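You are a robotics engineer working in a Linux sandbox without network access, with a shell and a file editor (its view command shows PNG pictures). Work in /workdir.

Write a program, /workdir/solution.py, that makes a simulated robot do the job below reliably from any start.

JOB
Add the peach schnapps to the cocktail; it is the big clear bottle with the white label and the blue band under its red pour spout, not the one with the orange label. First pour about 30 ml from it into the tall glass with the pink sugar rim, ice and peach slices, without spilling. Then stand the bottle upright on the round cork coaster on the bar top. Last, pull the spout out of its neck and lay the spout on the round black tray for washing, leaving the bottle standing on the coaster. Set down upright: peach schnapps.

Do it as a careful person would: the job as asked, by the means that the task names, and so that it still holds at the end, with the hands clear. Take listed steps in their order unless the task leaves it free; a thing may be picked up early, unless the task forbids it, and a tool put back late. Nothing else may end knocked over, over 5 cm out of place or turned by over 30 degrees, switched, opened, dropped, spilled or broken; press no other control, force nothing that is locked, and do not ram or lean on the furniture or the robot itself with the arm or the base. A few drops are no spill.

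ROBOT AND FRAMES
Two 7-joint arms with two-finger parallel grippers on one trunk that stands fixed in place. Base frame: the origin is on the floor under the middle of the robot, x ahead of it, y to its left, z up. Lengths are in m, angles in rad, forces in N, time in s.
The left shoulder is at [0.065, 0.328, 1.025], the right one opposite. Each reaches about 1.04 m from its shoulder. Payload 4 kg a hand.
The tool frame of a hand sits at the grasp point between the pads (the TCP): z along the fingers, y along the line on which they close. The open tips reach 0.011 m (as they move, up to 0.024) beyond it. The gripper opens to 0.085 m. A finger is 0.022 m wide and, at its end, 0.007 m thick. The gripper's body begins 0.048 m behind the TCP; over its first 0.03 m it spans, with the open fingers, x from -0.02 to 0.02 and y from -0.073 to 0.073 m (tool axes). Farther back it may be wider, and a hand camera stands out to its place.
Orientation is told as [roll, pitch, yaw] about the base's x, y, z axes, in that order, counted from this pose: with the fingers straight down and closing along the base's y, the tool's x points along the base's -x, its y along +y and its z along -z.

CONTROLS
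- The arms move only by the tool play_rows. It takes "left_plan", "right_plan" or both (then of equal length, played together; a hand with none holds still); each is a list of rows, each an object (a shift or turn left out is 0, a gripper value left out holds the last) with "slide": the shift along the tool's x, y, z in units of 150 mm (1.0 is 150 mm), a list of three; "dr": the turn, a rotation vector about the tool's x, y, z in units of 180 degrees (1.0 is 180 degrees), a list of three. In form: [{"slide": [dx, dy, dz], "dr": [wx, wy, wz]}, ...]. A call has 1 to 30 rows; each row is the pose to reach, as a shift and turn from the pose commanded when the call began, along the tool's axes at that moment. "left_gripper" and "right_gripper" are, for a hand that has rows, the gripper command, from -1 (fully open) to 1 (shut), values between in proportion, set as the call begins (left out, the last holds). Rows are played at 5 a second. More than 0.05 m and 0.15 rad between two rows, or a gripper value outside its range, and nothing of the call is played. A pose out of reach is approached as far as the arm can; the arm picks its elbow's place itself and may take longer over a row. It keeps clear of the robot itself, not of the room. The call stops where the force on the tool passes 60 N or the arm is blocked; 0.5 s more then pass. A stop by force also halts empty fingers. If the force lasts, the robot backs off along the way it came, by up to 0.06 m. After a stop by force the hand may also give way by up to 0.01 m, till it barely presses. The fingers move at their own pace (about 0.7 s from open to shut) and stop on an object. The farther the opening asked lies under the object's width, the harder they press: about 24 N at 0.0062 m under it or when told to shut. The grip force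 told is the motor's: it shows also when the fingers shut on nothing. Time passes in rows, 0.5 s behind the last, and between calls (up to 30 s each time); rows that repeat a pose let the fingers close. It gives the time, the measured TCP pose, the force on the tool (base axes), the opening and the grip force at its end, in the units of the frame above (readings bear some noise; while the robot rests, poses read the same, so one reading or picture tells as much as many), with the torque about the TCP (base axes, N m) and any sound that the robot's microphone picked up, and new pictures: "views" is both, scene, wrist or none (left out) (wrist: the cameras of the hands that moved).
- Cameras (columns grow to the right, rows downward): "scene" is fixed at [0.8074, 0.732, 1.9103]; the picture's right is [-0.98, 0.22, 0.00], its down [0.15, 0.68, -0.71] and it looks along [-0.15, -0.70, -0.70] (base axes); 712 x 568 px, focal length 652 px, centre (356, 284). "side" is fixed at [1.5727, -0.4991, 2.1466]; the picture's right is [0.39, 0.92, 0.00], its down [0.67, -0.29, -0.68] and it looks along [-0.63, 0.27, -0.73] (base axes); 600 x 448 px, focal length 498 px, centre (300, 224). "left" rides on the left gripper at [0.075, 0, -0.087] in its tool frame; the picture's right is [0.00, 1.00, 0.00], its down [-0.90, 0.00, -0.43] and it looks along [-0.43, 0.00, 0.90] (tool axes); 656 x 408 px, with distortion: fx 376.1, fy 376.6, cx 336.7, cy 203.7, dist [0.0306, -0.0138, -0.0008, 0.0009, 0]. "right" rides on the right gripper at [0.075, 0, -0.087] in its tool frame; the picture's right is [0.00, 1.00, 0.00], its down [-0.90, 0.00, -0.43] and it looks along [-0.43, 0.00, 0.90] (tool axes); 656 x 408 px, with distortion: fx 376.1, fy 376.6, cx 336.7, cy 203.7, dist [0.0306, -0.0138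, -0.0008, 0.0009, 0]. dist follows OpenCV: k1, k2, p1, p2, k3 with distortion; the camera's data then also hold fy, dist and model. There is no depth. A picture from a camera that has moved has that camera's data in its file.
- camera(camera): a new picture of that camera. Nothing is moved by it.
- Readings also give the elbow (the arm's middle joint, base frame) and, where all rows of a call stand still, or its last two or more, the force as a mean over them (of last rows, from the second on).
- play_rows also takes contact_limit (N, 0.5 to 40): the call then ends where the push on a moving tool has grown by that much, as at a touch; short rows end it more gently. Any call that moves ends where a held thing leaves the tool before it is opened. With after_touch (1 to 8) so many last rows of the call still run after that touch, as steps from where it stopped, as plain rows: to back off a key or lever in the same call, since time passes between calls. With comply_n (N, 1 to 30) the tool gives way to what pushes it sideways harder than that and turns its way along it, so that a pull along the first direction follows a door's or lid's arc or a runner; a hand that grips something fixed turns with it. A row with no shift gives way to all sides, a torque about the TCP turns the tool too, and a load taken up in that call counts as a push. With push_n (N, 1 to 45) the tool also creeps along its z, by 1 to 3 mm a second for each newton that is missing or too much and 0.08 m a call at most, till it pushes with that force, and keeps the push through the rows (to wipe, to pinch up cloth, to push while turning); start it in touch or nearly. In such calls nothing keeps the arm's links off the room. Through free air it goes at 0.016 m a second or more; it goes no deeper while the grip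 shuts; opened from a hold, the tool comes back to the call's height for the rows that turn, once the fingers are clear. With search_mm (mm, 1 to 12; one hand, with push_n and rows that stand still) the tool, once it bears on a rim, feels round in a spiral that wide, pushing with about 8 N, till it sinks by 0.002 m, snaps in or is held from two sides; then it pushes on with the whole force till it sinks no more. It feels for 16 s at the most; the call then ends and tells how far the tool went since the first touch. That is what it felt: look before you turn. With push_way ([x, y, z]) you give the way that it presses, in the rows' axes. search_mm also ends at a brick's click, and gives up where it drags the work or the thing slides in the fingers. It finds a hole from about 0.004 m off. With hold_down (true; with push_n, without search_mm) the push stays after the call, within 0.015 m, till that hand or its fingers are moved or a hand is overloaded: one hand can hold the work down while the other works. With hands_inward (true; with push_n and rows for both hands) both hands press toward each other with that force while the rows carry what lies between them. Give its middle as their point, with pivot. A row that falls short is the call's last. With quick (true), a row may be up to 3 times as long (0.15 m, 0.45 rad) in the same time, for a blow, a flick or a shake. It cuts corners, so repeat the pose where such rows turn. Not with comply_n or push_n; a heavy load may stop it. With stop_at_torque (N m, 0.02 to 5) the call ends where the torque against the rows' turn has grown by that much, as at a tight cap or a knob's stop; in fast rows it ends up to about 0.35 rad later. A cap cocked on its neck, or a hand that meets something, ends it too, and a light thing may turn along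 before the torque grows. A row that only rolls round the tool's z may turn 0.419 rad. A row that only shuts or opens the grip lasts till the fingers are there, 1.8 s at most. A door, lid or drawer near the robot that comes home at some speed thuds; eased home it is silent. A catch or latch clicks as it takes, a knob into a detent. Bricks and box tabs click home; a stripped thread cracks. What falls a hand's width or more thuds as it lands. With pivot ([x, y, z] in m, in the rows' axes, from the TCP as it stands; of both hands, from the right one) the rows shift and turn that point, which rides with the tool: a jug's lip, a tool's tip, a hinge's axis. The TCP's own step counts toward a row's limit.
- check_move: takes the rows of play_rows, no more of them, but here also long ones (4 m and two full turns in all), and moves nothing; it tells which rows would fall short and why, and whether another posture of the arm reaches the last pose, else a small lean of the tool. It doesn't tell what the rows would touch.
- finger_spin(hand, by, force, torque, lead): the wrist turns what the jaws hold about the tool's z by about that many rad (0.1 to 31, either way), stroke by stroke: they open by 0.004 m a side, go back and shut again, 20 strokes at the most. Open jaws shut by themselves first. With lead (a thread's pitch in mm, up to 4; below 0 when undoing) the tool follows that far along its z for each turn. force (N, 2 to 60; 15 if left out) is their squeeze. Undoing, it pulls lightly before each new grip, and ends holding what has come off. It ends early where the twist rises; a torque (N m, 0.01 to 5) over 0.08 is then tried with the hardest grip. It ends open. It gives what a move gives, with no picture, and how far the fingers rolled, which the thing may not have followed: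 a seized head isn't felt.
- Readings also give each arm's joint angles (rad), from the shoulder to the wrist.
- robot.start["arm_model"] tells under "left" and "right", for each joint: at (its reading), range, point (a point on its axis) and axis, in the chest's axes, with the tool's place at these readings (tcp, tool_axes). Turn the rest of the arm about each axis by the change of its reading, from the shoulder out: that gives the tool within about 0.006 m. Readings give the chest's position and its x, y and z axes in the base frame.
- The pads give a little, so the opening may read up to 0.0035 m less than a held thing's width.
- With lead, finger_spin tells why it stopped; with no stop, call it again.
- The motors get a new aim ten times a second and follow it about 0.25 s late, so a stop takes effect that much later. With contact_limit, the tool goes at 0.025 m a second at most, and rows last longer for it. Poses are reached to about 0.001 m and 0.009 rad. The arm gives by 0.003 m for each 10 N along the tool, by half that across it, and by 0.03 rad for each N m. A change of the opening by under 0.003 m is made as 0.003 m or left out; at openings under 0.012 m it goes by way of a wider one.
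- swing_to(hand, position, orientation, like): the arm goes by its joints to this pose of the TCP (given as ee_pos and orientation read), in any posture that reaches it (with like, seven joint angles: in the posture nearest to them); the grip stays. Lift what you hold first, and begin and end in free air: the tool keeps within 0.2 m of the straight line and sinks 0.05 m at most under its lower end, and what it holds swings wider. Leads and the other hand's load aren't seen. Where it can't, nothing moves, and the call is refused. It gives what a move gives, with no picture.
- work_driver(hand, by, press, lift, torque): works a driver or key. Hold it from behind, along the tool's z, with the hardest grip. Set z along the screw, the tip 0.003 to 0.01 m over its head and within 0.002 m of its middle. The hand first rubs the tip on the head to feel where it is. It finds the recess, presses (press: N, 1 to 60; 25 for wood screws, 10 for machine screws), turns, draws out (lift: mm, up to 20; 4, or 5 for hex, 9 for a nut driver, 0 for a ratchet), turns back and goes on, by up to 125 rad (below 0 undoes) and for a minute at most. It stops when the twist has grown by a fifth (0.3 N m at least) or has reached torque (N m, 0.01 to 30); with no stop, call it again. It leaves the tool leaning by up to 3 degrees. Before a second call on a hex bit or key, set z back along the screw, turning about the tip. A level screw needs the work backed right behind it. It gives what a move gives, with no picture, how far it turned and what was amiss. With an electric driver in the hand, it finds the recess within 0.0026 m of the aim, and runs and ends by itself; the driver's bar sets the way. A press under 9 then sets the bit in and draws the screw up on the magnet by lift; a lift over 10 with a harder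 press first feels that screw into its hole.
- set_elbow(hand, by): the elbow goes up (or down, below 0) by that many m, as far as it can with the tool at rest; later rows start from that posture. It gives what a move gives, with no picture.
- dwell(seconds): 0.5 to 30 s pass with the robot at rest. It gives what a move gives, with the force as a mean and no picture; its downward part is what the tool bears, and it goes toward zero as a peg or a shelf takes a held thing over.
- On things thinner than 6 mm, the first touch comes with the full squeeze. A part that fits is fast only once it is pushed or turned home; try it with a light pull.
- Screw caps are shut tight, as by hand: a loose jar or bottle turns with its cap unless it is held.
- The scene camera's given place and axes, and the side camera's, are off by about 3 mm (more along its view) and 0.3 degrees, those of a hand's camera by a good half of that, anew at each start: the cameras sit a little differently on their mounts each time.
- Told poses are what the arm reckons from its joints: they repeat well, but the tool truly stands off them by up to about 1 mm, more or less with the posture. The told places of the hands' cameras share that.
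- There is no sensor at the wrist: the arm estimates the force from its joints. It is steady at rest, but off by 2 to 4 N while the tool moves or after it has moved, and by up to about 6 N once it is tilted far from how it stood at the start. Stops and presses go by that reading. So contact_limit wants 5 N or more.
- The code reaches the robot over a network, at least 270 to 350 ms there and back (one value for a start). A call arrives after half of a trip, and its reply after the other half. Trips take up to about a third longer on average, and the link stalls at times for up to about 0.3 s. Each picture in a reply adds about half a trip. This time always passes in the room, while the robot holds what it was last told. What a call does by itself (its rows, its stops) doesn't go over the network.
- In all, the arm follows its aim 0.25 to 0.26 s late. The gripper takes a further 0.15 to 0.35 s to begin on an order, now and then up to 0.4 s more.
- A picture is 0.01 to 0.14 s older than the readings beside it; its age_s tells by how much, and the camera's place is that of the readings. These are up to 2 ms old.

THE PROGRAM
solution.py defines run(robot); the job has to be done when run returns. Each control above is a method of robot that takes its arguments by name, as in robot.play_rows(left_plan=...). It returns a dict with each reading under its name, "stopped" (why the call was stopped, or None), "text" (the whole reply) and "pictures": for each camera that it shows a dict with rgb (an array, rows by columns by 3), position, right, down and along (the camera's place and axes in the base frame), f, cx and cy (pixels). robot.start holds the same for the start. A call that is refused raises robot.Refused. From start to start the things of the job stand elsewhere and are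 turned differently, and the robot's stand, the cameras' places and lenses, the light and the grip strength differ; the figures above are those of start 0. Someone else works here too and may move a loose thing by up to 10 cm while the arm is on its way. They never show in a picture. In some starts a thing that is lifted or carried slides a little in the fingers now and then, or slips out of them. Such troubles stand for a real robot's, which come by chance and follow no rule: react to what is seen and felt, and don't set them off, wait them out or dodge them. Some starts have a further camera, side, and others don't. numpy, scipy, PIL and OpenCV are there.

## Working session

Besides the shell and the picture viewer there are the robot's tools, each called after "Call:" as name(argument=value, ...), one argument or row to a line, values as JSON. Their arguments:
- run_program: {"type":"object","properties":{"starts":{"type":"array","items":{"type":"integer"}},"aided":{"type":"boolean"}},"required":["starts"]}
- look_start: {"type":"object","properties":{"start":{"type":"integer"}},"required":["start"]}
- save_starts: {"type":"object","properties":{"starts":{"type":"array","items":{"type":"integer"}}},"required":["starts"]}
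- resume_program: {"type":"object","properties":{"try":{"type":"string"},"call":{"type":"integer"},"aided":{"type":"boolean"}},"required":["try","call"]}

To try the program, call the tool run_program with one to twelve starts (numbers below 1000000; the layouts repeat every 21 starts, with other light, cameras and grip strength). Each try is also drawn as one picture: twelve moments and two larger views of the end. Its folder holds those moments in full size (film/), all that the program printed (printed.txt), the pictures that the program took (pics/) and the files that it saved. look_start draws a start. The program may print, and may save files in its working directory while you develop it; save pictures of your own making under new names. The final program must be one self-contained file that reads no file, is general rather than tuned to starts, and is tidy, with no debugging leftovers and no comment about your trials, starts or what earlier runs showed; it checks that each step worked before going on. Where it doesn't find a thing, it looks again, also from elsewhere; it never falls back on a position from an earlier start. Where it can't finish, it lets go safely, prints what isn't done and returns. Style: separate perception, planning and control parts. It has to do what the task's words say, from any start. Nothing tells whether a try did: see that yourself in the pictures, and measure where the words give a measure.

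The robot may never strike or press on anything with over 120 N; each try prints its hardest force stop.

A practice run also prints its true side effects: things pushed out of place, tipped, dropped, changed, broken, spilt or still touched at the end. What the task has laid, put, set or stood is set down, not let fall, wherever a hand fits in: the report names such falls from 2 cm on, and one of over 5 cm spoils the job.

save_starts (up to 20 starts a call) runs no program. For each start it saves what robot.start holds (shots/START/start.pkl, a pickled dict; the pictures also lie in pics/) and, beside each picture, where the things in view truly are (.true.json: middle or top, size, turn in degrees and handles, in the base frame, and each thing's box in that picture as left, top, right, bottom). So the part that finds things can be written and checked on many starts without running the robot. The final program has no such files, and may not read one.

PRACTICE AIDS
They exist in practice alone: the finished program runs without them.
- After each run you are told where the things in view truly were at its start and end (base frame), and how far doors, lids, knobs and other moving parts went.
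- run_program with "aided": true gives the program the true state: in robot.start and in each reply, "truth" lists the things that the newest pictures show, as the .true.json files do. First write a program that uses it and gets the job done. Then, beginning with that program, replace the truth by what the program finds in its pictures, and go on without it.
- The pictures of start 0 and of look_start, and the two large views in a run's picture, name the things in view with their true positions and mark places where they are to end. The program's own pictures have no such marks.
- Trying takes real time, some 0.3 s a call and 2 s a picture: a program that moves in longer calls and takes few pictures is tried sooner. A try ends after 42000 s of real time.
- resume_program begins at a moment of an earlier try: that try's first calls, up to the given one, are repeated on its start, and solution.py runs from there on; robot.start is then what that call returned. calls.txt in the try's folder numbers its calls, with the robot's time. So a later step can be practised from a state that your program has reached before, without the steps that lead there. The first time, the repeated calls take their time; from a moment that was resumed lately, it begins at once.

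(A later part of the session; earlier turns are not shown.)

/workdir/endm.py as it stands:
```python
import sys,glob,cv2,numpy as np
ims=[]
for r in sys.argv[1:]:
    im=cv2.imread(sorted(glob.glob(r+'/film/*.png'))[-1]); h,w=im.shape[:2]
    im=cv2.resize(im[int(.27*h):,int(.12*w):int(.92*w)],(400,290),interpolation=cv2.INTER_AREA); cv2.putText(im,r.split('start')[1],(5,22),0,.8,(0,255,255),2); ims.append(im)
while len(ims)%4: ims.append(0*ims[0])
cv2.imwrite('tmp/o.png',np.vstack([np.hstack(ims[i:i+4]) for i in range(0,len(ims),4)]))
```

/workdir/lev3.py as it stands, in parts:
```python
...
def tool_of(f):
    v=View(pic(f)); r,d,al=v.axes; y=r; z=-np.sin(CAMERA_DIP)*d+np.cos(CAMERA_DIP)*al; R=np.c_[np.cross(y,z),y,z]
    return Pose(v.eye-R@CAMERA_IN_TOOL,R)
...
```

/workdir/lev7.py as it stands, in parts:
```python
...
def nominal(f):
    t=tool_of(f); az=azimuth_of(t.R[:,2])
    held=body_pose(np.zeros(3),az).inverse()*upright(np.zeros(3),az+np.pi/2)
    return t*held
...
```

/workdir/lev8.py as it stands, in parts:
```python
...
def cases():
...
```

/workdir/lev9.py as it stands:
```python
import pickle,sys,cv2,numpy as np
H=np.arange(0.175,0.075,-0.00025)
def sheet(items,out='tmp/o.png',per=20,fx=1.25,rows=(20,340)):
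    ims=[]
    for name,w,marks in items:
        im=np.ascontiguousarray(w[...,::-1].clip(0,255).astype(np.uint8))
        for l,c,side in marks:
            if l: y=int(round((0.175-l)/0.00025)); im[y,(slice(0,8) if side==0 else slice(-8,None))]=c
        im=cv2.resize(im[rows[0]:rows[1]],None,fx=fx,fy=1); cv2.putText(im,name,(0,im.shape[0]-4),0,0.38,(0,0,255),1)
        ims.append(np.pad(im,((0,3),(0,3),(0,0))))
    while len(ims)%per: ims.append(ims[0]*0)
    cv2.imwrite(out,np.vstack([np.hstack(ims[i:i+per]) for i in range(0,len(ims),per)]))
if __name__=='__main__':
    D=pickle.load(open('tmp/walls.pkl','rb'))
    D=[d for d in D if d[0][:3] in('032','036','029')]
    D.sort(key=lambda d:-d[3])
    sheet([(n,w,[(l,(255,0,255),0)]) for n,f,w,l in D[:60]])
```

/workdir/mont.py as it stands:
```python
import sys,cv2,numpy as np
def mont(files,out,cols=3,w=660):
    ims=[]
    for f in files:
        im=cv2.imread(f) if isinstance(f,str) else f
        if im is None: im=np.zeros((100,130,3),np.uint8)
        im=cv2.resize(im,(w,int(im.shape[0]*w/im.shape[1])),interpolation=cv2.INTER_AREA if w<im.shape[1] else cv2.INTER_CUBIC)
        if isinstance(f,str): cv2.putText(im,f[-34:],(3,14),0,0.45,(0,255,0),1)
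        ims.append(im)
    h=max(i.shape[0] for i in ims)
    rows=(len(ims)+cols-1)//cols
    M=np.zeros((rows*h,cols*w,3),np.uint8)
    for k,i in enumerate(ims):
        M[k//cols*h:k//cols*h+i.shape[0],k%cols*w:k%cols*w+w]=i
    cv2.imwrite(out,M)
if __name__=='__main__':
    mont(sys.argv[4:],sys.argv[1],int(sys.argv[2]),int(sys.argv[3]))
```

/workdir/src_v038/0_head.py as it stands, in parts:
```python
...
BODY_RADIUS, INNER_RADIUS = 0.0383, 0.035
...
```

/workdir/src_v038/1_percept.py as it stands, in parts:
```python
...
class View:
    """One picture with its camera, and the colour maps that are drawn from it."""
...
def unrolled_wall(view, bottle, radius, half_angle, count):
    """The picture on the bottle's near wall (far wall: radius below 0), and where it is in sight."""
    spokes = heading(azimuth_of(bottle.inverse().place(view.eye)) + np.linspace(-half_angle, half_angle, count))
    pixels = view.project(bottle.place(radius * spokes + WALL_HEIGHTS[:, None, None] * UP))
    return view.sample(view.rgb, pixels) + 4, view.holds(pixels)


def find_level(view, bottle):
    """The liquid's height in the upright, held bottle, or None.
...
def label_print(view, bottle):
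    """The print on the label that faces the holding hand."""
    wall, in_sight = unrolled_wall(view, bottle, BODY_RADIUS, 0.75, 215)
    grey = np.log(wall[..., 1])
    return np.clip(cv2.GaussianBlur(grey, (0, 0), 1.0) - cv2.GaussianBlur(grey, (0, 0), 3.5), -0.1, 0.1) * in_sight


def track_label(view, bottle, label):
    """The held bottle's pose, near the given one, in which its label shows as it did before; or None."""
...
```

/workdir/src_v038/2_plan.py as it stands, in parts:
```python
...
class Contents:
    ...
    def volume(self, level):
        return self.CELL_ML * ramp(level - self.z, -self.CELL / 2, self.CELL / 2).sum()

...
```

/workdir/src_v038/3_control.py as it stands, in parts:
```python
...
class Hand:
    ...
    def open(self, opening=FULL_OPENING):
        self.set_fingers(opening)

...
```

Call:
run_program(
  starts=[105,106,107,108,109,110,111,112,113,114,115,116],
)

```text
start 105: the program ran to its end; ended at 181 s after 96 calls; force stops 0; side effects: none; picture: runs/038_start105/film.png
truly, at the start (base frame, m): peach schnapps bottle middle [0.511, -0.035, 1.091], turned -34.0 degrees; sugar-rimmed glass middle [0.694, -0.012, 1.058], turned 90.0 degrees; coaster middle [0.545, 0.209, 0.948], turned 98.0 degrees; round tray middle [0.983, -0.001, 0.957], turned -90.0 degrees; peach vodka bottle middle [0.71, -0.368, 1.088], turned 114.0 degrees; pour spout middle [0.511, -0.035, 1.252], turned -34.0 degrees; pour spout middle [0.71, -0.368, 1.246], turned 114.0 degrees; ice cube middle [0.741, 0.451, 0.993], turned 103.0 degrees; ice cube middle [0.754, 0.417, 0.994], turned -135.0 degrees; ice cube middle [0.775, 0.446, 0.989], turned 149.0 degrees; ice bucket middle [0.785, 0.41, 1.005], turned 90.0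 degrees; paper straw middle [0.728, 0.588, 1.053], turned -132.0 degrees; ice cube middle [0.79, 0.424, 1.006], turned 156.0 degrees; paper straw middle [0.722, 0.599, 1.053], turned -165.0 degrees; ice cube middle [0.674, -0.007, 1.14], turned 84.0 degrees
truly, at the end (base frame, m): peach schnapps bottle middle [0.553, 0.213, 1.097], turned 30.0 degrees; sugar-rimmed glass middle [0.694, -0.012, 1.058], turned 90.0 degrees; coaster middle [0.546, 0.21, 0.948], turned 98.0 degrees; round tray middle [0.983, -0.001, 0.957], turned -90.0 degrees; ice cube middle [0.687, 0.001, 1.166], turned 97.0 degrees; ice cube middle [0.704, 0.003, 1.138], turned 84.0 degrees; ice cube middle [0.674, -0.007, 1.139], turned 84.0 degrees; ice cube middle [0.701, -0.026, 1.138], turned 88.0 degrees; ice cube middle [0.785, 0.36, 1.012], turned 84.0 degrees; plain tall glass middle [0.88, 0.235, 1.058], turned 90.0 degrees; ice cube middle [0.822, 0.356, 1.015], turned 123.0 degrees; ice cube middle [0.754, 0.417, 0.994], turned -135.0 degrees; ice cube middle [0.846, 0.39, 1.015], turned 98.0 degrees; ice cube middle [0.79, 0.424, 1.006], turned 156.0 degrees; ice cube middle [0.815, 0.353, 0.984], turned 73.0 degrees; ice cube middle [0.836, 0.424, 1.018], turned 89.0 degrees
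truly, parts that move: scored flap turns from 0 (shut) to 80 (open) degrees: 0 at the start, 0 to 0 on the way, 0 at the end; ring pull turns from 0 (shut) to 85 (open) degrees: -0 at the start, -0 to -0 on the way, -0 at the end
By the level, which is a rough check, 26 ml have left the bottle.
Done: the schnapps is poured, the bottle stands on the coaster, the spout lies on the tray.

start 106: the program ran to its end; ended at 202 s after 102 calls; force stops 0; side effects: none; picture: runs/038_start106/film.png
truly, at the start (base frame, m): peach schnapps bottle middle [0.556, -0.269, 1.091], turned -121.0 degrees; sugar-rimmed glass middle [0.694, -0.062, 1.058], turned 90.0 degrees; coaster middle [0.5, 0.012, 0.948], turned -144.0 degrees; round tray middle [0.93, -0.06, 0.957], turned 90.0 degrees; pour spout middle [0.556, -0.269, 1.252], turned -121.0 degrees; peach vodka bottle middle [0.71, -0.418, 1.088], turned 114.0 degrees; pour spout middle [0.71, -0.418, 1.246], turned 114.0 degrees; ice cube middle [0.722, 0.362, 0.995], turned 94.0 degrees; ice cube middle [0.735, 0.316, 1.001], turned 48.0 degrees; ice cube middle [0.731, 0.33, 0.976], turned 106.0 degrees; ice cube middle [0.741, 0.401, 0.993], turned 103.0 degrees; ice cube middle [0.754, 0.367, 0.994], turned -135.0 degrees; ice cube middle [0.761, 0.303, 0.992], turned 108.0 degrees; ice cube middle [0.764, 0.337, 0.993], turned 106.0 degrees; paper straw middle [0.722, 0.549, 1.053], turned -165.0 degrees; paper straw middle [0.728, 0.538, 1.053], turned -132.0 degrees
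truly, at the end (base frame, m): peach schnapps bottle middle [0.496, 0.006, 1.097], turned 4.0 degrees; sugar-rimmed glass middle [0.694, -0.062, 1.058], turned 90.0 degrees; coaster middle [0.5, 0.011, 0.948], turned -144.0 degrees; round tray middle [0.93, -0.06, 0.957], turned 90.0 degrees; ice cube middle [0.687, -0.049, 1.166], turned 97.0 degrees; ice cube middle [0.674, -0.057, 1.139], turned 84.0 degrees; ice cube middle [0.735, 0.316, 1.001], turned 48.0 degrees; ice cube middle [0.785, 0.31, 1.012], turned 84.0 degrees; ice cube middle [0.822, 0.306, 1.015], turned 123.0 degrees; ice cube middle [0.761, 0.303, 0.992], turned 108.0 degrees; ice cube middle [0.701, -0.076, 1.138], turned 88.0 degrees; ice cube middle [0.722, 0.362, 0.995], turned 94.0 degrees; ice cube middle [0.764, 0.337, 0.993], turned 106.0 degrees; plain tall glass middle [0.88, 0.185, 1.058], turned 90.0 degrees; ice cube middle [0.79, 0.374, 1.006], turned 156.0 degrees; ice cube middle [0.754, 0.367, 0.994], turned -135.0 degrees
truly, parts that move: scored flap turns from 0 (shut) to 80 (open) degrees: 0 at the start, 0 to 0 on the way, 0 at the end; ring pull turns from 0 (shut) to 85 (open) degrees: -0 at the start, -0 to -0 on the way, -0 at the end
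By the level, which is a rough check, 31 ml have left the bottle.
Done: the schnapps is poured, the bottle stands on the coaster, the spout lies on the tray.

start 107: the program ran to its end; ended at 180 s after 90 calls; force stops 0; side effects: none; picture: runs/038_start107/film.png
truly, at the start (base frame, m): peach schnapps bottle middle [0.507, -0.093, 1.091], turned 80.0 degrees; sugar-rimmed glass middle [0.744, 0.038, 1.058], turned 90.0 degrees; coaster middle [0.617, 0.168, 0.948], turned -1.0 degrees; round tray middle [1.033, 0.016, 0.957], turned -93.0 degrees; pour spout middle [0.507, -0.093, 1.252], turned 80.0 degrees; peach vodka bottle middle [0.76, -0.318, 1.088], turned 114.0 degrees; pour spout middle [0.76, -0.318, 1.246], turned 114.0 degrees; ice cube middle [0.772, 0.462, 0.995], turned 94.0 degrees
truly, at the end (base frame, m): peach schnapps bottle middle [0.619, 0.17, 1.097], turned 66.0 degrees; sugar-rimmed glass middle [0.744, 0.038, 1.058], turned 90.0 degrees; coaster middle [0.618, 0.168, 0.948], turned -1.0 degrees; round tray middle [1.033, 0.016, 0.957], turned -93.0 degrees; ice cube middle [0.737, 0.051, 1.166], turned 97.0 degrees; ice cube middle [0.754, 0.053, 1.138], turned 84.0 degrees; ice cube middle [0.724, 0.043, 1.14], turned 84.0 degrees; ice cube middle [0.751, 0.024, 1.138], turned 88.0 degrees; pour spout middle [0.76, -0.318, 1.246], turned 114.0 degrees; plain tall glass middle [0.93, 0.285, 1.058], turned 90.0 degrees; ice cube middle [0.835, 0.41, 1.012], turned 84.0 degrees; ice cube middle [0.814, 0.437, 0.993], turned 106.0 degrees; ice cube middle [0.772, 0.462, 0.995], turned 94.0 degrees
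truly, parts that move: scored flap turns from 0 (shut) to 80 (open) degrees: 0 at the start, 0 to 0 on the way, 0 at the end; ring pull turns from 0 (shut) to 85 (open) degrees: -0 at the start, -0 to -0 on the way, -0 at the end
By the level, which is a rough check, 32 ml have left the bottle.
Done: the schnapps is poured, the bottle stands on the coaster, the spout lies on the tray.

start 108: the program ran to its end; ended at 208 s after 103 calls; force stops 0; side effects: none; picture: runs/038_start108/film.png
truly, at the start (base frame, m): peach schnapps bottle middle [0.608, -0.294, 1.091], turned -77.0 degrees; sugar-rimmed glass middle [0.694, -0.062, 1.058], turned 90.0 degrees; coaster middle [0.522, -0.071, 0.948], turned 134.0 degrees; round tray middle [1.003, -0.068, 0.957], turned 5.0 degrees; pour spout middle [0.608, -0.294, 1.252], turned -77.0 degrees; peach vodka bottle middle [0.71, -0.418, 1.088], turned 114.0 degrees; pour spout middle [0.71, -0.418, 1.246], turned 114.0 degrees; ice cube middle [0.722, 0.362, 0.995], turned 94.0 degrees; ice cube middle [0.735, 0.316, 1.001], turned 48.0 degrees; ice cube middle [0.741, 0.401, 0.993], turned 103.0 degrees; ice cube middle [0.754, 0.367, 0.994], turned -135.0 degrees; ice cube middle [0.674, -0.057, 1.14], turned 84.0 degrees; ice cube middle [0.761, 0.303, 0.992], turned 108.0 degrees; ice cube middle [0.764, 0.337, 0.993], turned 106.0 degrees; paper straw middle [0.722, 0.549, 1.053], turned -165.0 degrees; paper straw middle [0.728, 0.538, 1.053], turned -132.0 degrees
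truly, at the end (base frame, m): peach schnapps bottle middle [0.516, -0.073, 1.097], turned 12.0 degrees; sugar-rimmed glass middle [0.694, -0.062, 1.058], turned 90.0 degrees; coaster middle [0.521, -0.072, 0.948], turned 133.0 degrees; round tray middle [1.003, -0.068, 0.957], turned 5.0 degrees; ice cube middle [0.687, -0.049, 1.166], turned 97.0 degrees; ice cube middle [0.704, -0.047, 1.138], turned 84.0 degrees; ice cube middle [0.674, -0.057, 1.14], turned 84.0 degrees; ice cube middle [0.701, -0.076, 1.138], turned 88.0 degrees; plain tall glass middle [0.88, 0.185, 1.058], turned 90.0 degrees; ice cube middle [0.785, 0.31, 1.012], turned 84.0 degrees; ice cube middle [0.735, 0.316, 1.001], turned 48.0 degrees; ice cube middle [0.822, 0.306, 1.015], turned 123.0 degrees; ice cube middle [0.761, 0.303, 0.992], turned 108.0 degrees; ice cube middle [0.764, 0.337, 0.993], turned 106.0 degrees; ice cube middle [0.722, 0.362, 0.995], turned 94.0 degrees; ice cube middle [0.846, 0.34, 1.015], turned 98.0 degrees
truly, parts that move: scored flap turns from 0 (shut) to 80 (open) degrees: 0 at the start, 0 to 0 on the way, 0 at the end; ring pull turns from 0 (shut) to 85 (open) degrees: -0 at the start, -0 to -0 on the way, -0 at the end
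By the level, which is a rough check, 25 ml have left the bottle.
Done: the schnapps is poured, the bottle stands on the coaster, the spout lies on the tray.

start 109: the program ran to its end; ended at 199 s after 101 calls; force stops 0; side effects: none; picture: runs/038_start109/film.png
truly, at the start (base frame, m): peach schnapps bottle middle [0.534, -0.259, 1.091], turned -31.0 degrees; sugar-rimmed glass middle [0.694, -0.012, 1.058], turned 90.0 degrees; coaster middle [0.464, 0.142, 0.948], turned 123.0 degrees; round tray middle [0.93, -0.01, 0.957], turned 90.0 degrees; pour spout middle [0.534, -0.259, 1.252], turned -31.0 degrees; peach vodka bottle middle [0.71, -0.368, 1.088], turned 114.0 degrees; pour spout middle [0.71, -0.368, 1.246], turned 114.0 degrees; ice cube middle [0.722, 0.412, 0.995], turned 94.0 degrees; ice cube middle [0.735, 0.366, 1.001], turned 48.0 degrees; ice cube middle [0.731, 0.38, 0.976], turned 106.0 degrees; ice cube middle [0.741, 0.451, 0.993], turned 103.0 degrees; ice cube middle [0.761, 0.353, 0.992], turned 108.0 degrees; ice cube middle [0.754, 0.417, 0.994], turned -135.0 degrees; ice cube middle [0.764, 0.387, 0.993], turned 106.0 degrees; ice cube middle [0.785, 0.36, 1.012], turned 84.0 degrees; ice cube middle [0.761, 0.463, 0.964], turned 128.0 degrees
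truly, at the end (base frame, m): peach schnapps bottle middle [0.46, 0.139, 1.097], turned 34.0 degrees; sugar-rimmed glass middle [0.694, -0.012, 1.058], turned 90.0 degrees; coaster middle [0.463, 0.141, 0.948], turned 123.0 degrees; round tray middle [0.93, -0.01, 0.957], turned 90.0 degrees; ice cube middle [0.687, 0.001, 1.166], turned 97.0 degrees; ice cube middle [0.704, 0.003, 1.138], turned 85.0 degrees; ice cube middle [0.674, -0.007, 1.139], turned 84.0 degrees; ice cube middle [0.735, 0.366, 1.001], turned 48.0 degrees; ice cube middle [0.785, 0.36, 1.012], turned 84.0 degrees; ice cube middle [0.822, 0.356, 1.015], turned 123.0 degrees; ice cube middle [0.761, 0.353, 0.992], turned 108.0 degrees; ice cube middle [0.701, -0.026, 1.138], turned 88.0 degrees; ice cube middle [0.722, 0.412, 0.995], turned 94.0 degrees; ice cube middle [0.764, 0.387, 0.993], turned 106.0 degrees; plain tall glass middle [0.88, 0.235, 1.058], turned 90.0 degrees; ice cube middle [0.79, 0.424, 1.006], turned 156.0 degrees
truly, parts that move: scored flap turns from 0 (shut) to 80 (open) degrees: 0 at the start, 0 to 0 on the way, 0 at the end; ring pull turns from 0 (shut) to 85 (open) degrees: -0 at the start, -0 to -0 on the way, -0 at the end
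By the level, which is a rough check, 37 ml have left the bottle.
Done: the schnapps is poured, the bottle stands on the coaster, the spout lies on the tray.

start 110: the program ran to its end; ended at 218 s after 116 calls; force stops 0; side effects: none; picture: runs/038_start110/film.png
truly, at the start (base frame, m): peach schnapps bottle middle [0.623, -0.106, 1.091], turned -12.0 degrees; sugar-rimmed glass middle [0.694, 0.038, 1.058], turned 90.0 degrees; coaster middle [0.486, 0.153, 0.948], turned -92.0 degrees; round tray middle [0.988, 0.024, 0.957], turned -94.0 degrees; peach vodka bottle middle [0.71, -0.318, 1.088], turned 114.0 degrees; pour spout middle [0.71, -0.318, 1.246], turned 114.0 degrees; pour spout middle [0.623, -0.106, 1.252], turned -12.0 degrees; ice cube middle [0.735, 0.416, 1.001], turned 48.0 degrees; ice cube middle [0.722, 0.462, 0.995], turned 94.0 degrees; ice cube middle [0.731, 0.43, 0.976], turned 106.0 degrees; ice cube middle [0.761, 0.403, 0.992], turned 108.0 degrees; ice cube middle [0.687, 0.051, 1.166], turned 97.0 degrees; ice cube middle [0.741, 0.501, 0.993], turned 103.0 degrees; ice cube middle [0.754, 0.467, 0.994], turned -135.0 degrees; ice cube middle [0.764, 0.437, 0.993], turned 106.0 degrees; ice cube middle [0.785, 0.41, 1.012], turned 84.0 degrees
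truly, at the end (base frame, m): peach schnapps bottle middle [0.483, 0.151, 1.097], turned 14.0 degrees; sugar-rimmed glass middle [0.694, 0.038, 1.058], turned 90.0 degrees; coaster middle [0.485, 0.152, 0.948], turned -92.0 degrees; round tray middle [0.988, 0.024, 0.957], turned -94.0 degrees; ice cube middle [0.687, 0.051, 1.166], turned 96.0 degrees; ice cube middle [0.704, 0.053, 1.138], turned 84.0 degrees; ice cube middle [0.674, 0.043, 1.139], turned 84.0 degrees; ice cube middle [0.701, 0.024, 1.138], turned 88.0 degrees; plain tall glass middle [0.88, 0.285, 1.058], turned 90.0 degrees; ice cube middle [0.735, 0.416, 1.001], turned 48.0 degrees; ice cube middle [0.785, 0.41, 1.012], turned 84.0 degrees; ice cube middle [0.822, 0.406, 1.015], turned 123.0 degrees; ice cube middle [0.761, 0.403, 0.992], turned 108.0 degrees; ice cube middle [0.764, 0.437, 0.993], turned 106.0 degrees; ice cube middle [0.722, 0.462, 0.995], turned 94.0 degrees; ice cube middle [0.731, 0.43, 0.976], turned 106.0 degrees
truly, parts that move: scored flap turns from 0 (shut) to 80 (open) degrees: 0 at the start, 0 to 0 on the way, 0 at the end; ring pull turns from 0 (shut) to 85 (open) degrees: -0 at the start, -0 to -0 on the way, -0 at the end
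By the level, which is a rough check, 28 ml have left the bottle.
Done: the schnapps is poured, the bottle stands on the coaster, the spout lies on the tray.

start 111: the program ran to its end; ended at 199 s after 102 calls; force stops 0; side effects: none; picture: runs/038_start111/film.png
truly, at the start (base frame, m): peach schnapps bottle middle [0.496, 0.027, 1.091], turned 64.0 degrees; sugar-rimmed glass middle [0.694, -0.012, 1.058], turned 90.0 degrees; coaster middle [0.532, 0.184, 0.948], turned -157.0 degrees; round tray middle [0.963, -0.02, 0.957], turned -9.0 degrees; peach vodka bottle middle [0.71, -0.368, 1.088], turned 114.0 degrees; pour spout middle [0.496, 0.027, 1.252], turned 64.0 degrees; pour spout middle [0.71, -0.368, 1.246], turned 114.0 degrees; ice cube middle [0.735, 0.366, 1.001], turned 48.0 degrees; ice cube middle [0.741, 0.451, 0.993], turned 103.0 degrees; ice cube middle [0.761, 0.353, 0.992], turned 108.0 degrees; ice cube middle [0.754, 0.417, 0.994], turned -135.0 degrees; ice cube middle [0.785, 0.36, 1.012], turned 84.0 degrees; ice bucket middle [0.785, 0.41, 1.005], turned 90.0 degrees; paper straw middle [0.728, 0.588, 1.053], turned -132.0 degrees; ice cube middle [0.79, 0.424, 1.006], turned 156.0 degrees; paper straw middle [0.722, 0.599, 1.053], turned -165.0 degrees
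truly, at the end (base frame, m): peach schnapps bottle middle [0.529, 0.18, 1.097], turned 28.0 degrees; sugar-rimmed glass middle [0.694, -0.012, 1.058], turned 90.0 degrees; coaster middle [0.532, 0.183, 0.948], turned -157.0 degrees; round tray middle [0.963, -0.02, 0.957], turned -9.0 degrees; ice cube middle [0.687, 0.001, 1.166], turned 97.0 degrees; ice cube middle [0.704, 0.003, 1.138], turned 84.0 degrees; ice cube middle [0.674, -0.007, 1.14], turned 83.0 degrees; ice cube middle [0.701, -0.026, 1.138], turned 88.0 degrees; ice cube middle [0.735, 0.366, 1.001], turned 48.0 degrees; ice cube middle [0.785, 0.36, 1.012], turned 84.0 degrees; plain tall glass middle [0.88, 0.235, 1.058], turned 90.0 degrees; ice cube middle [0.761, 0.353, 0.992], turned 108.0 degrees; ice cube middle [0.822, 0.356, 1.015], turned 123.0 degrees
truly, parts that move: scored flap turns from 0 (shut) to 80 (open) degrees: 0 at the start, 0 to 0 on the way, 0 at the end; ring pull turns from 0 (shut) to 85 (open) degrees: -0 at the start, -0 to -0 on the way, -0 at the end
By the level, which is a rough check, 31 ml have left the bottle.
Done: the schnapps is poured, the bottle stands on the coaster, the spout lies on the tray.

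start 112: the program ran to its end; ended at 180 s after 96 calls; force stops 0; side effects: none; picture: runs/038_start112/film.png
truly, at the start (base frame, m): peach schnapps bottle middle [0.588, -0.193, 1.091], turned -59.0 degrees; sugar-rimmed glass middle [0.644, -0.012, 1.058], turned 90.0 degrees; coaster middle [0.54, 0.158, 0.948], turned 133.0 degrees; round tray middle [1.046, -0.012, 0.957], turned -95.0 degrees; pour spout middle [0.588, -0.193, 1.252], turned -59.0 degrees; peach vodka bottle middle [0.66, -0.368, 1.088], turned 114.0 degrees; pour spout middle [0.66, -0.368, 1.246], turned 114.0 degrees; ice cube middle [0.672, 0.412, 0.995], turned 94.0 degrees; ice cube middle [0.685, 0.366, 1.001], turned 48.0 degrees; ice cube middle [0.681, 0.38, 0.976], turned 106.0 degrees; ice cube middle [0.691, 0.451, 0.993], turned 103.0 degrees; ice cube middle [0.711, 0.353, 0.992], turned 108.0 degrees; ice cube middle [0.704, 0.417, 0.994], turned -135.0 degrees; ice cube middle [0.714, 0.387, 0.993], turned 106.0 degrees; ice cube middle [0.735, 0.36, 1.012], turned 84.0 degrees; ice cube middle [0.725, 0.446, 0.989], turned 149.0 degrees
truly, at the end (base frame, m): peach schnapps bottle middle [0.539, 0.159, 1.097], turned -4.0 degrees; sugar-rimmed glass middle [0.644, -0.012, 1.058], turned 90.0 degrees; coaster middle [0.54, 0.157, 0.948], turned 133.0 degrees; round tray middle [1.046, -0.012, 0.957], turned -95.0 degrees; ice cube middle [0.637, 0.001, 1.166], turned 97.0 degrees; ice cube middle [0.624, -0.007, 1.14], turned 84.0 degrees; ice cube middle [0.651, -0.026, 1.138], turned 88.0 degrees; ice cube middle [0.654, 0.003, 1.138], turned 84.0 degrees; plain tall glass middle [0.83, 0.235, 1.058], turned 90.0 degrees; pour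 spout middle [0.66, -0.368, 1.246], turned 114.0 degrees; ice cube middle [0.772, 0.356, 1.015], turned 123.0 degrees; ice cube middle [0.735, 0.36, 1.012], turned 84.0 degrees; ice cube middle [0.685, 0.366, 1.001], turned 48.0 degrees; ice cube middle [0.796, 0.39, 1.015], turned 98.0 degrees; ice cube middle [0.711, 0.353, 0.992], turned 108.0 degrees; ice cube middle [0.786, 0.424, 1.018], turned 89.0 degrees
truly, parts that move: scored flap turns from 0 (shut) to 80 (open) degrees: 0 at the start, 0 to 0 on the way, 0 at the end; ring pull turns from 0 (shut) to 85 (open) degrees: -0 at the start, -0 to -0 on the way, -0 at the end
By the level, which is a rough check, 31 ml have left the bottle.
Done: the schnapps is poured, the bottle stands on the coaster, the spout lies on the tray.

start 113: the program ran to its end; ended at 179 s after 90 calls; force stops 0; side effects: none; picture: runs/038_start113/film.png
truly, at the start (base frame, m): peach schnapps bottle middle [0.62, -0.21, 1.091], turned 52.0 degrees; sugar-rimmed glass middle [0.694, -0.012, 1.058], turned 90.0 degrees; coaster middle [0.508, 0.104, 0.948], turned 159.0 degrees; round tray middle [1.101, -0.006, 0.957], turned -94.0 degrees; pour spout middle [0.62, -0.21, 1.252], turned 52.0 degrees; peach vodka bottle middle [0.71, -0.368, 1.088], turned 114.0 degrees; pour spout middle [0.71, -0.368, 1.246], turned 114.0 degrees; ice cube middle [0.722, 0.412, 0.995], turned 94.0 degrees; ice cube middle [0.735, 0.366, 1.001], turned 48.0 degrees; ice cube middle [0.741, 0.451, 0.993], turned 103.0 degrees; ice cube middle [0.761, 0.353, 0.992], turned 108.0 degrees; ice cube middle [0.754, 0.417, 0.994], turned -135.0 degrees; ice cube middle [0.764, 0.387, 0.993], turned 106.0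 degrees; ice cube middle [0.785, 0.36, 1.012], turned 84.0 degrees; ice cube middle [0.775, 0.446, 0.989], turned 149.0 degrees; ice bucket middle [0.785, 0.41, 1.005], turned 90.0 degrees
truly, at the end (base frame, m): peach schnapps bottle middle [0.5, 0.099, 1.097], turned 32.0 degrees; sugar-rimmed glass middle [0.694, -0.012, 1.058], turned 90.0 degrees; coaster middle [0.506, 0.102, 0.948], turned 160.0 degrees; round tray middle [1.099, -0.006, 0.957], turned -94.0 degrees; ice cube middle [0.687, 0.001, 1.166], turned 97.0 degrees; ice cube middle [0.704, 0.003, 1.138], turned 84.0 degrees; ice cube middle [0.674, -0.007, 1.14], turned 84.0 degrees; ice cube middle [0.701, -0.026, 1.138], turned 88.0 degrees; plain tall glass middle [0.88, 0.235, 1.058], turned 90.0 degrees; ice cube middle [0.822, 0.356, 1.015], turned 123.0 degrees; pour spout middle [0.71, -0.368, 1.246], turned 114.0 degrees; ice cube middle [0.785, 0.36, 1.012], turned 84.0 degrees; ice cube middle [0.735, 0.366, 1.001], turned 48.0 degrees; ice cube middle [0.846, 0.39, 1.015], turned 98.0 degrees; ice cube middle [0.761, 0.353, 0.992], turned 108.0 degrees; ice cube middle [0.836, 0.424, 1.018], turned 89.0 degrees
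truly, parts that move: scored flap turns from 0 (shut) to 80 (open) degrees: 0 at the start, 0 to 0 on the way, 0 at the end; ring pull turns from 0 (shut) to 85 (open) degrees: -0 at the start, -0 to -0 on the way, -0 at the end
By the level, which is a rough check, 27 ml have left the bottle.
Done: the schnapps is poured, the bottle stands on the coaster, the spout lies on the tray.

start 114: the program ran to its end; ended at 215 s after 103 calls; force stops 0; side effects: none; picture: runs/038_start114/film.png
truly, at the start (base frame, m): peach schnapps bottle middle [0.671, -0.225, 1.091], turned -83.0 degrees; sugar-rimmed glass middle [0.744, -0.062, 1.058], turned 90.0 degrees; coaster middle [0.535, -0.072, 0.948], turned -56.0 degrees; round tray middle [0.98, -0.06, 0.957], turned 90.0 degrees; pour spout middle [0.671, -0.225, 1.252], turned -83.0 degrees; peach vodka bottle middle [0.76, -0.418, 1.088], turned 114.0 degrees; pour spout middle [0.76, -0.418, 1.246], turned 114.0 degrees; ice cube middle [0.772, 0.362, 0.995], turned 94.0 degrees; ice cube middle [0.785, 0.316, 1.001], turned 48.0 degrees; ice cube middle [0.781, 0.33, 0.976], turned 106.0 degrees; ice cube middle [0.791, 0.401, 0.993], turned 103.0 degrees; ice cube middle [0.724, -0.057, 1.14], turned 84.0 degrees
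truly, at the end (base frame, m): peach schnapps bottle middle [0.534, -0.07, 1.097], turned 34.0 degrees; sugar-rimmed glass middle [0.744, -0.062, 1.058], turned 90.0 degrees; coaster middle [0.534, -0.073, 0.948], turned -56.0 degrees; round tray middle [0.98, -0.06, 0.957], turned 90.0 degrees; ice cube middle [0.737, -0.049, 1.166], turned 97.0 degrees; ice cube middle [0.724, -0.057, 1.14], turned 84.0 degrees; ice cube middle [0.754, -0.047, 1.138], turned 84.0 degrees; pour spout middle [0.76, -0.418, 1.246], turned 114.0 degrees; ice cube middle [0.751, -0.076, 1.138], turned 88.0 degrees; ice cube middle [0.785, 0.316, 1.001], turned 48.0 degrees; ice cube middle [0.835, 0.31, 1.012], turned 84.0 degrees; ice cube middle [0.811, 0.303, 0.992], turned 108.0 degrees; ice cube middle [0.772, 0.362, 0.995], turned 94.0 degrees; plain tall glass middle [0.93, 0.185, 1.058], turned 90.0 degrees; ice cube middle [0.872, 0.306, 1.015], turned 123.0 degrees
truly, parts that move: scored flap turns from 0 (shut) to 80 (open) degrees: 0 at the start, 0 to 0 on the way, 0 at the end; ring pull turns from 0 (shut) to 85 (open) degrees: -0 at the start, -0 to -0 on the way, -0 at the end
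By the level, which is a rough check, 53 ml have left the bottle.
Done: the schnapps is poured, the bottle stands on the coaster, the spout lies on the tray.

start 115: the program ran to its end; ended at 195 s after 97 calls; force stops 0; side effects: none; picture: runs/038_start115/film.png
truly, at the start (base frame, m): peach schnapps bottle middle [0.462, -0.226, 1.091], turned -14.0 degrees; sugar-rimmed glass middle [0.644, 0.038, 1.058], turned 90.0 degrees; coaster middle [0.473, 0.018, 0.948], turned 109.0 degrees; round tray middle [0.965, 0.045, 0.957], turned 86.0 degrees; pour spout middle [0.462, -0.226, 1.252], turned -14.0 degrees; peach vodka bottle middle [0.66, -0.318, 1.088], turned 114.0 degrees; pour spout middle [0.66, -0.318, 1.246], turned 114.0 degrees; ice cube middle [0.672, 0.462, 0.995], turned 94.0 degrees; ice cube middle [0.691, 0.501, 0.993], turned 103.0 degrees; ice cube middle [0.624, 0.043, 1.14], turned 84.0 degrees; ice cube middle [0.637, 0.051, 1.166], turned 97.0 degrees; ice cube middle [0.654, 0.053, 1.139], turned 84.0 degrees; ice bucket middle [0.735, 0.46, 1.005], turned 90.0 degrees; ice cube middle [0.74, 0.474, 1.006], turned 156.0 degrees; peach slice middle [0.698, -0.57, 0.958], turned -90.0 degrees; paper straw middle [0.678, 0.638, 1.053], turned -132.0 degrees
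truly, at the end (base frame, m): peach schnapps bottle middle [0.473, 0.02, 1.097], turned -6.0 degrees; sugar-rimmed glass middle [0.644, 0.038, 1.058], turned 90.0 degrees; coaster middle [0.472, 0.018, 0.948], turned 108.0 degrees; round tray middle [0.965, 0.045, 0.957], turned 86.0 degrees; ice cube middle [0.637, 0.051, 1.166], turned 97.0 degrees; ice cube middle [0.654, 0.053, 1.138], turned 84.0 degrees; ice cube middle [0.624, 0.043, 1.14], turned 84.0 degrees; ice cube middle [0.651, 0.024, 1.138], turned 88.0 degrees; pour spout middle [0.66, -0.318, 1.246], turned 114.0 degrees; plain tall glass middle [0.83, 0.285, 1.058], turned 90.0 degrees; ice cube middle [0.772, 0.406, 1.015], turned 123.0 degrees; ice cube middle [0.672, 0.462, 0.995], turned 94.0 degrees; ice cube middle [0.796, 0.44, 1.015], turned 98.0 degrees; ice cube middle [0.74, 0.474, 1.006], turned 156.0 degrees; ice cube middle [0.786, 0.474, 1.018], turned 89.0 degrees; ice bucket middle [0.735, 0.46, 1.005], turned 90.0 degrees
truly, parts that move: scored flap turns from 0 (shut) to 80 (open) degrees: 0 at the start, 0 to 0 on the way, 0 at the end; ring pull turns from 0 (shut) to 85 (open) degrees: -0 at the start, -0 to -0 on the way, -0 at the end
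By the level, which is a rough check, 31 ml have left the bottle.
Done: the schnapps is poured, the bottle stands on the coaster, the spout lies on the tray.

start 116: the program ran to its end; ended at 185 s after 96 calls; force stops 0; side effects: none; picture: runs/038_start116/film.png
truly, at the start (base frame, m): peach schnapps bottle middle [0.503, -0.104, 1.091], turned -9.0 degrees; sugar-rimmed glass middle [0.744, -0.062, 1.058], turned 90.0 degrees; coaster middle [0.562, 0.113, 0.948], turned 81.0 degrees; round tray middle [1.024, -0.076, 0.957], turned 90.0 degrees; pour spout middle [0.503, -0.104, 1.252], turned -9.0 degrees; peach vodka bottle middle [0.76, -0.418, 1.088], turned 114.0 degrees; pour spout middle [0.76, -0.418, 1.246], turned 114.0 degrees; ice cube middle [0.772, 0.362, 0.995], turned 94.0 degrees; ice cube middle [0.791, 0.401, 0.993], turned 103.0 degrees; ice cube middle [0.724, -0.057, 1.14], turned 84.0 degrees
truly, at the end (base frame, m): peach schnapps bottle middle [0.557, 0.108, 1.097], turned 29.0 degrees; sugar-rimmed glass middle [0.744, -0.062, 1.058], turned 90.0 degrees; coaster middle [0.56, 0.112, 0.948], turned 81.0 degrees; round tray middle [1.024, -0.076, 0.957], turned 90.0 degrees; ice cube middle [0.737, -0.049, 1.166], turned 97.0 degrees; ice cube middle [0.754, -0.047, 1.138], turned 85.0 degrees; ice cube middle [0.724, -0.057, 1.139], turned 84.0 degrees; ice cube middle [0.751, -0.076, 1.138], turned 88.0 degrees; ice cube middle [0.835, 0.31, 1.012], turned 84.0 degrees; plain tall glass middle [0.93, 0.185, 1.058], turned 90.0 degrees; ice cube middle [0.872, 0.306, 1.015], turned 123.0 degrees; ice cube middle [0.772, 0.362, 0.995], turned 94.0 degrees; ice cube middle [0.814, 0.337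, 0.993], turned 106.0 degrees
truly, parts that move: scored flap turns from 0 (shut) to 80 (open) degrees: 0 at the start, 0 to 0 on the way, 0 at the end; ring pull turns from 0 (shut) to 85 (open) degrees: -0 at the start, -0 to -0 on the way, -0 at the end
By the level, which is a rough check, 27 ml have left the bottle.
Done: the schnapps is poured, the bottle stands on the coaster, the spout lies on the tray.
```

```bash
cd /workdir; python3 endm.py runs/038_* && cp tmp/o.png tmp/end038.png; cat > lev13.py <<'EOF'
ARG=__import__('sys').argv[1:]
exec(open('lev8.py').read().split("if __name__=='__main__'")[0])
from lev9 import sheet
items=[]
for name,fs in cases():
    if not name.startswith(ARG[0]): continue
    f1,f2=fs[-2:]; v1,v2=View(pic(f1)),View(pic(f2)); B1,B=nominal(f1),nominal(f2)
    B2=track_label(v2,B,label_print(v1,B1)); l1=find_level(v1,B1); l2=B2 and find_level(v2,B2)
    print(name,round(l1,4),round(find_level(v2,B),4),B2 and np.round(1000*tool_of(f2).R.T@(B2.p-B.p),1),l2 and round(C.volume(l1)-C.volume(l2)),[f[-12:-9] for f in fs])
    for v,b in ((v1,B1),(v2,B)): items.append((name,unrolled_wall(v,b,-INNER_RADIUS,0.85,61)[0],[(find_level(v,b),(255,0,255),0)]))
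sheet(items,per=12,fx=2)
EOF
python3 lev13.py 038
```

```text
038:105 0.139 0.132 [0. 0. 0.] 27 ['045', '063']
038:106 0.1217 0.1137 [0. 0. 0.] 31 ['055', '071']
038:107 0.1587 0.1505 [0. 0. 0.] 32 ['037', '054']
038:108 0.1332 0.1262 [0. 0. 0.] 27 ['056', '075']
038:109 0.1312 0.122 [0. 0. 0.] 36 ['047', '066']
038:110 0.1415 0.134 None None ['072', '088']
038:111 0.1232 0.1137 [-1.5  0.  -0. ] 31 ['056', '073']
038:112 0.1492 0.1412 [0. 0. 0.] 31 ['043', '060']
038:113 0.123 0.1065 [-6.8 -1.4 -1.9] 31 ['038', '056']
038:114 0.1212 0.1065 None None ['056', '075']
038:115 0.1275 0.116 [-1.5 -0.9 -2.5] 33 ['045', '065']
038:116 0.1497 0.1427 [0. 0. 0.] 27 ['042', '060']
```

View /workdir/tmp/o.png

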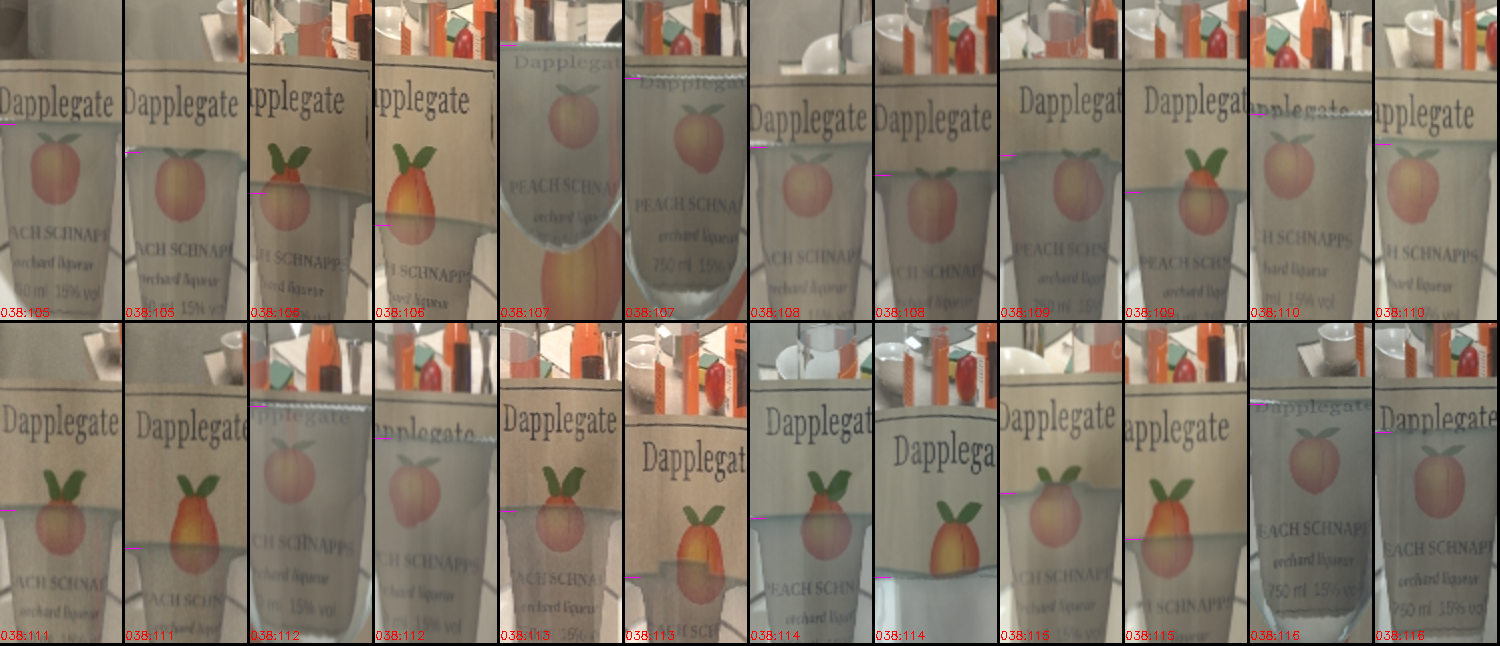

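View /workdir/tmp/end038.png

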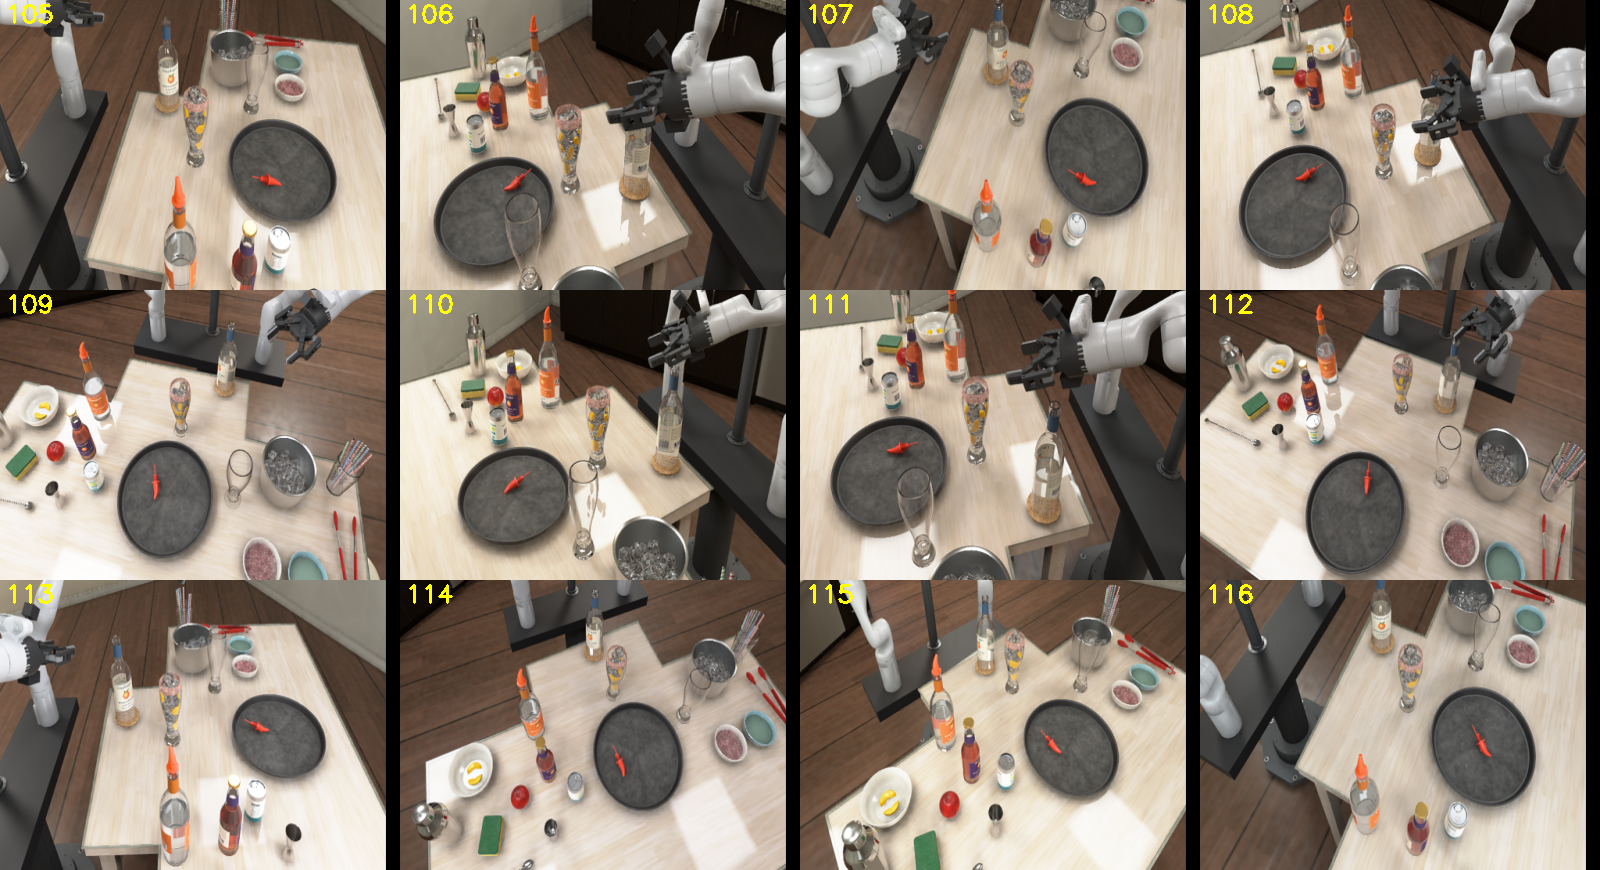

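```bash
cd /workdir && ls runs/038_start110/pics | grep left.png | tr '\n' ' '; python3 mont.py tmp/o.png 2 656 runs/038_start114/pics/{056,075}_left.png runs/038_start110/pics/{072,088}_left.png; awk '{printf "%s:%s ",$1,$4}' runs/038_start110/calls.txt | cut -c1-1100
```

```text
000_left.png 010_left.png 018_left.png 022_left.png 025_left.png 034_left.png 072_left.png 088_left.png 126_left.png 128_left.png 137_left.png 1:play_rows 2:swing_to 3:set_elbow 4:play_rows 5:swing_to 6:set_elbow 7:camera 8:camera 9:camera 10:play_rows 11:swing_to 12:play_rows 13:play_rows 14:camera 15:camera 16:play_rows 17:camera 18:camera 19:play_rows 20:camera 21:camera 22:play_rows 23:play_rows 24:play_rows 25:play_rows 26:play_rows 27:camera 28:camera 29:play_rows 30:play_rows 31:play_rows 32:play_rows 33:play_rows 34:play_rows 35:camera 36:play_rows 37:play_rows 38:play_rows 39:play_rows 40:play_rows 41:camera 42:play_rows 43:play_rows 44:play_rows 45:camera 46:play_rows 47:play_rows 48:play_rows 49:play_rows 50:play_rows 51:camera 52:play_rows 53:play_rows 54:play_rows 55:camera 56:dwell 57:camera 58:play_rows 59:camera 60:play_rows 61:play_rows 62:camera 63:play_rows 64:camera 65:play_rows 66:play_rows 67:play_rows 68:camera 69:dwell 70:camera 71:play_rows 72:play_rows 73:play_rows 74:play_rows 75:play_rows 76:camera 77:play_rows 78:play_rows 79:play_rows 80:play_rows 81:camera 82:camera 83:play_rows 84:play_rows 85:swing_to 86:play_rows 87:play_rows 88:camera 89:play_rows 90:play_rows 91:play_rows 92:play_rows 93:
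```

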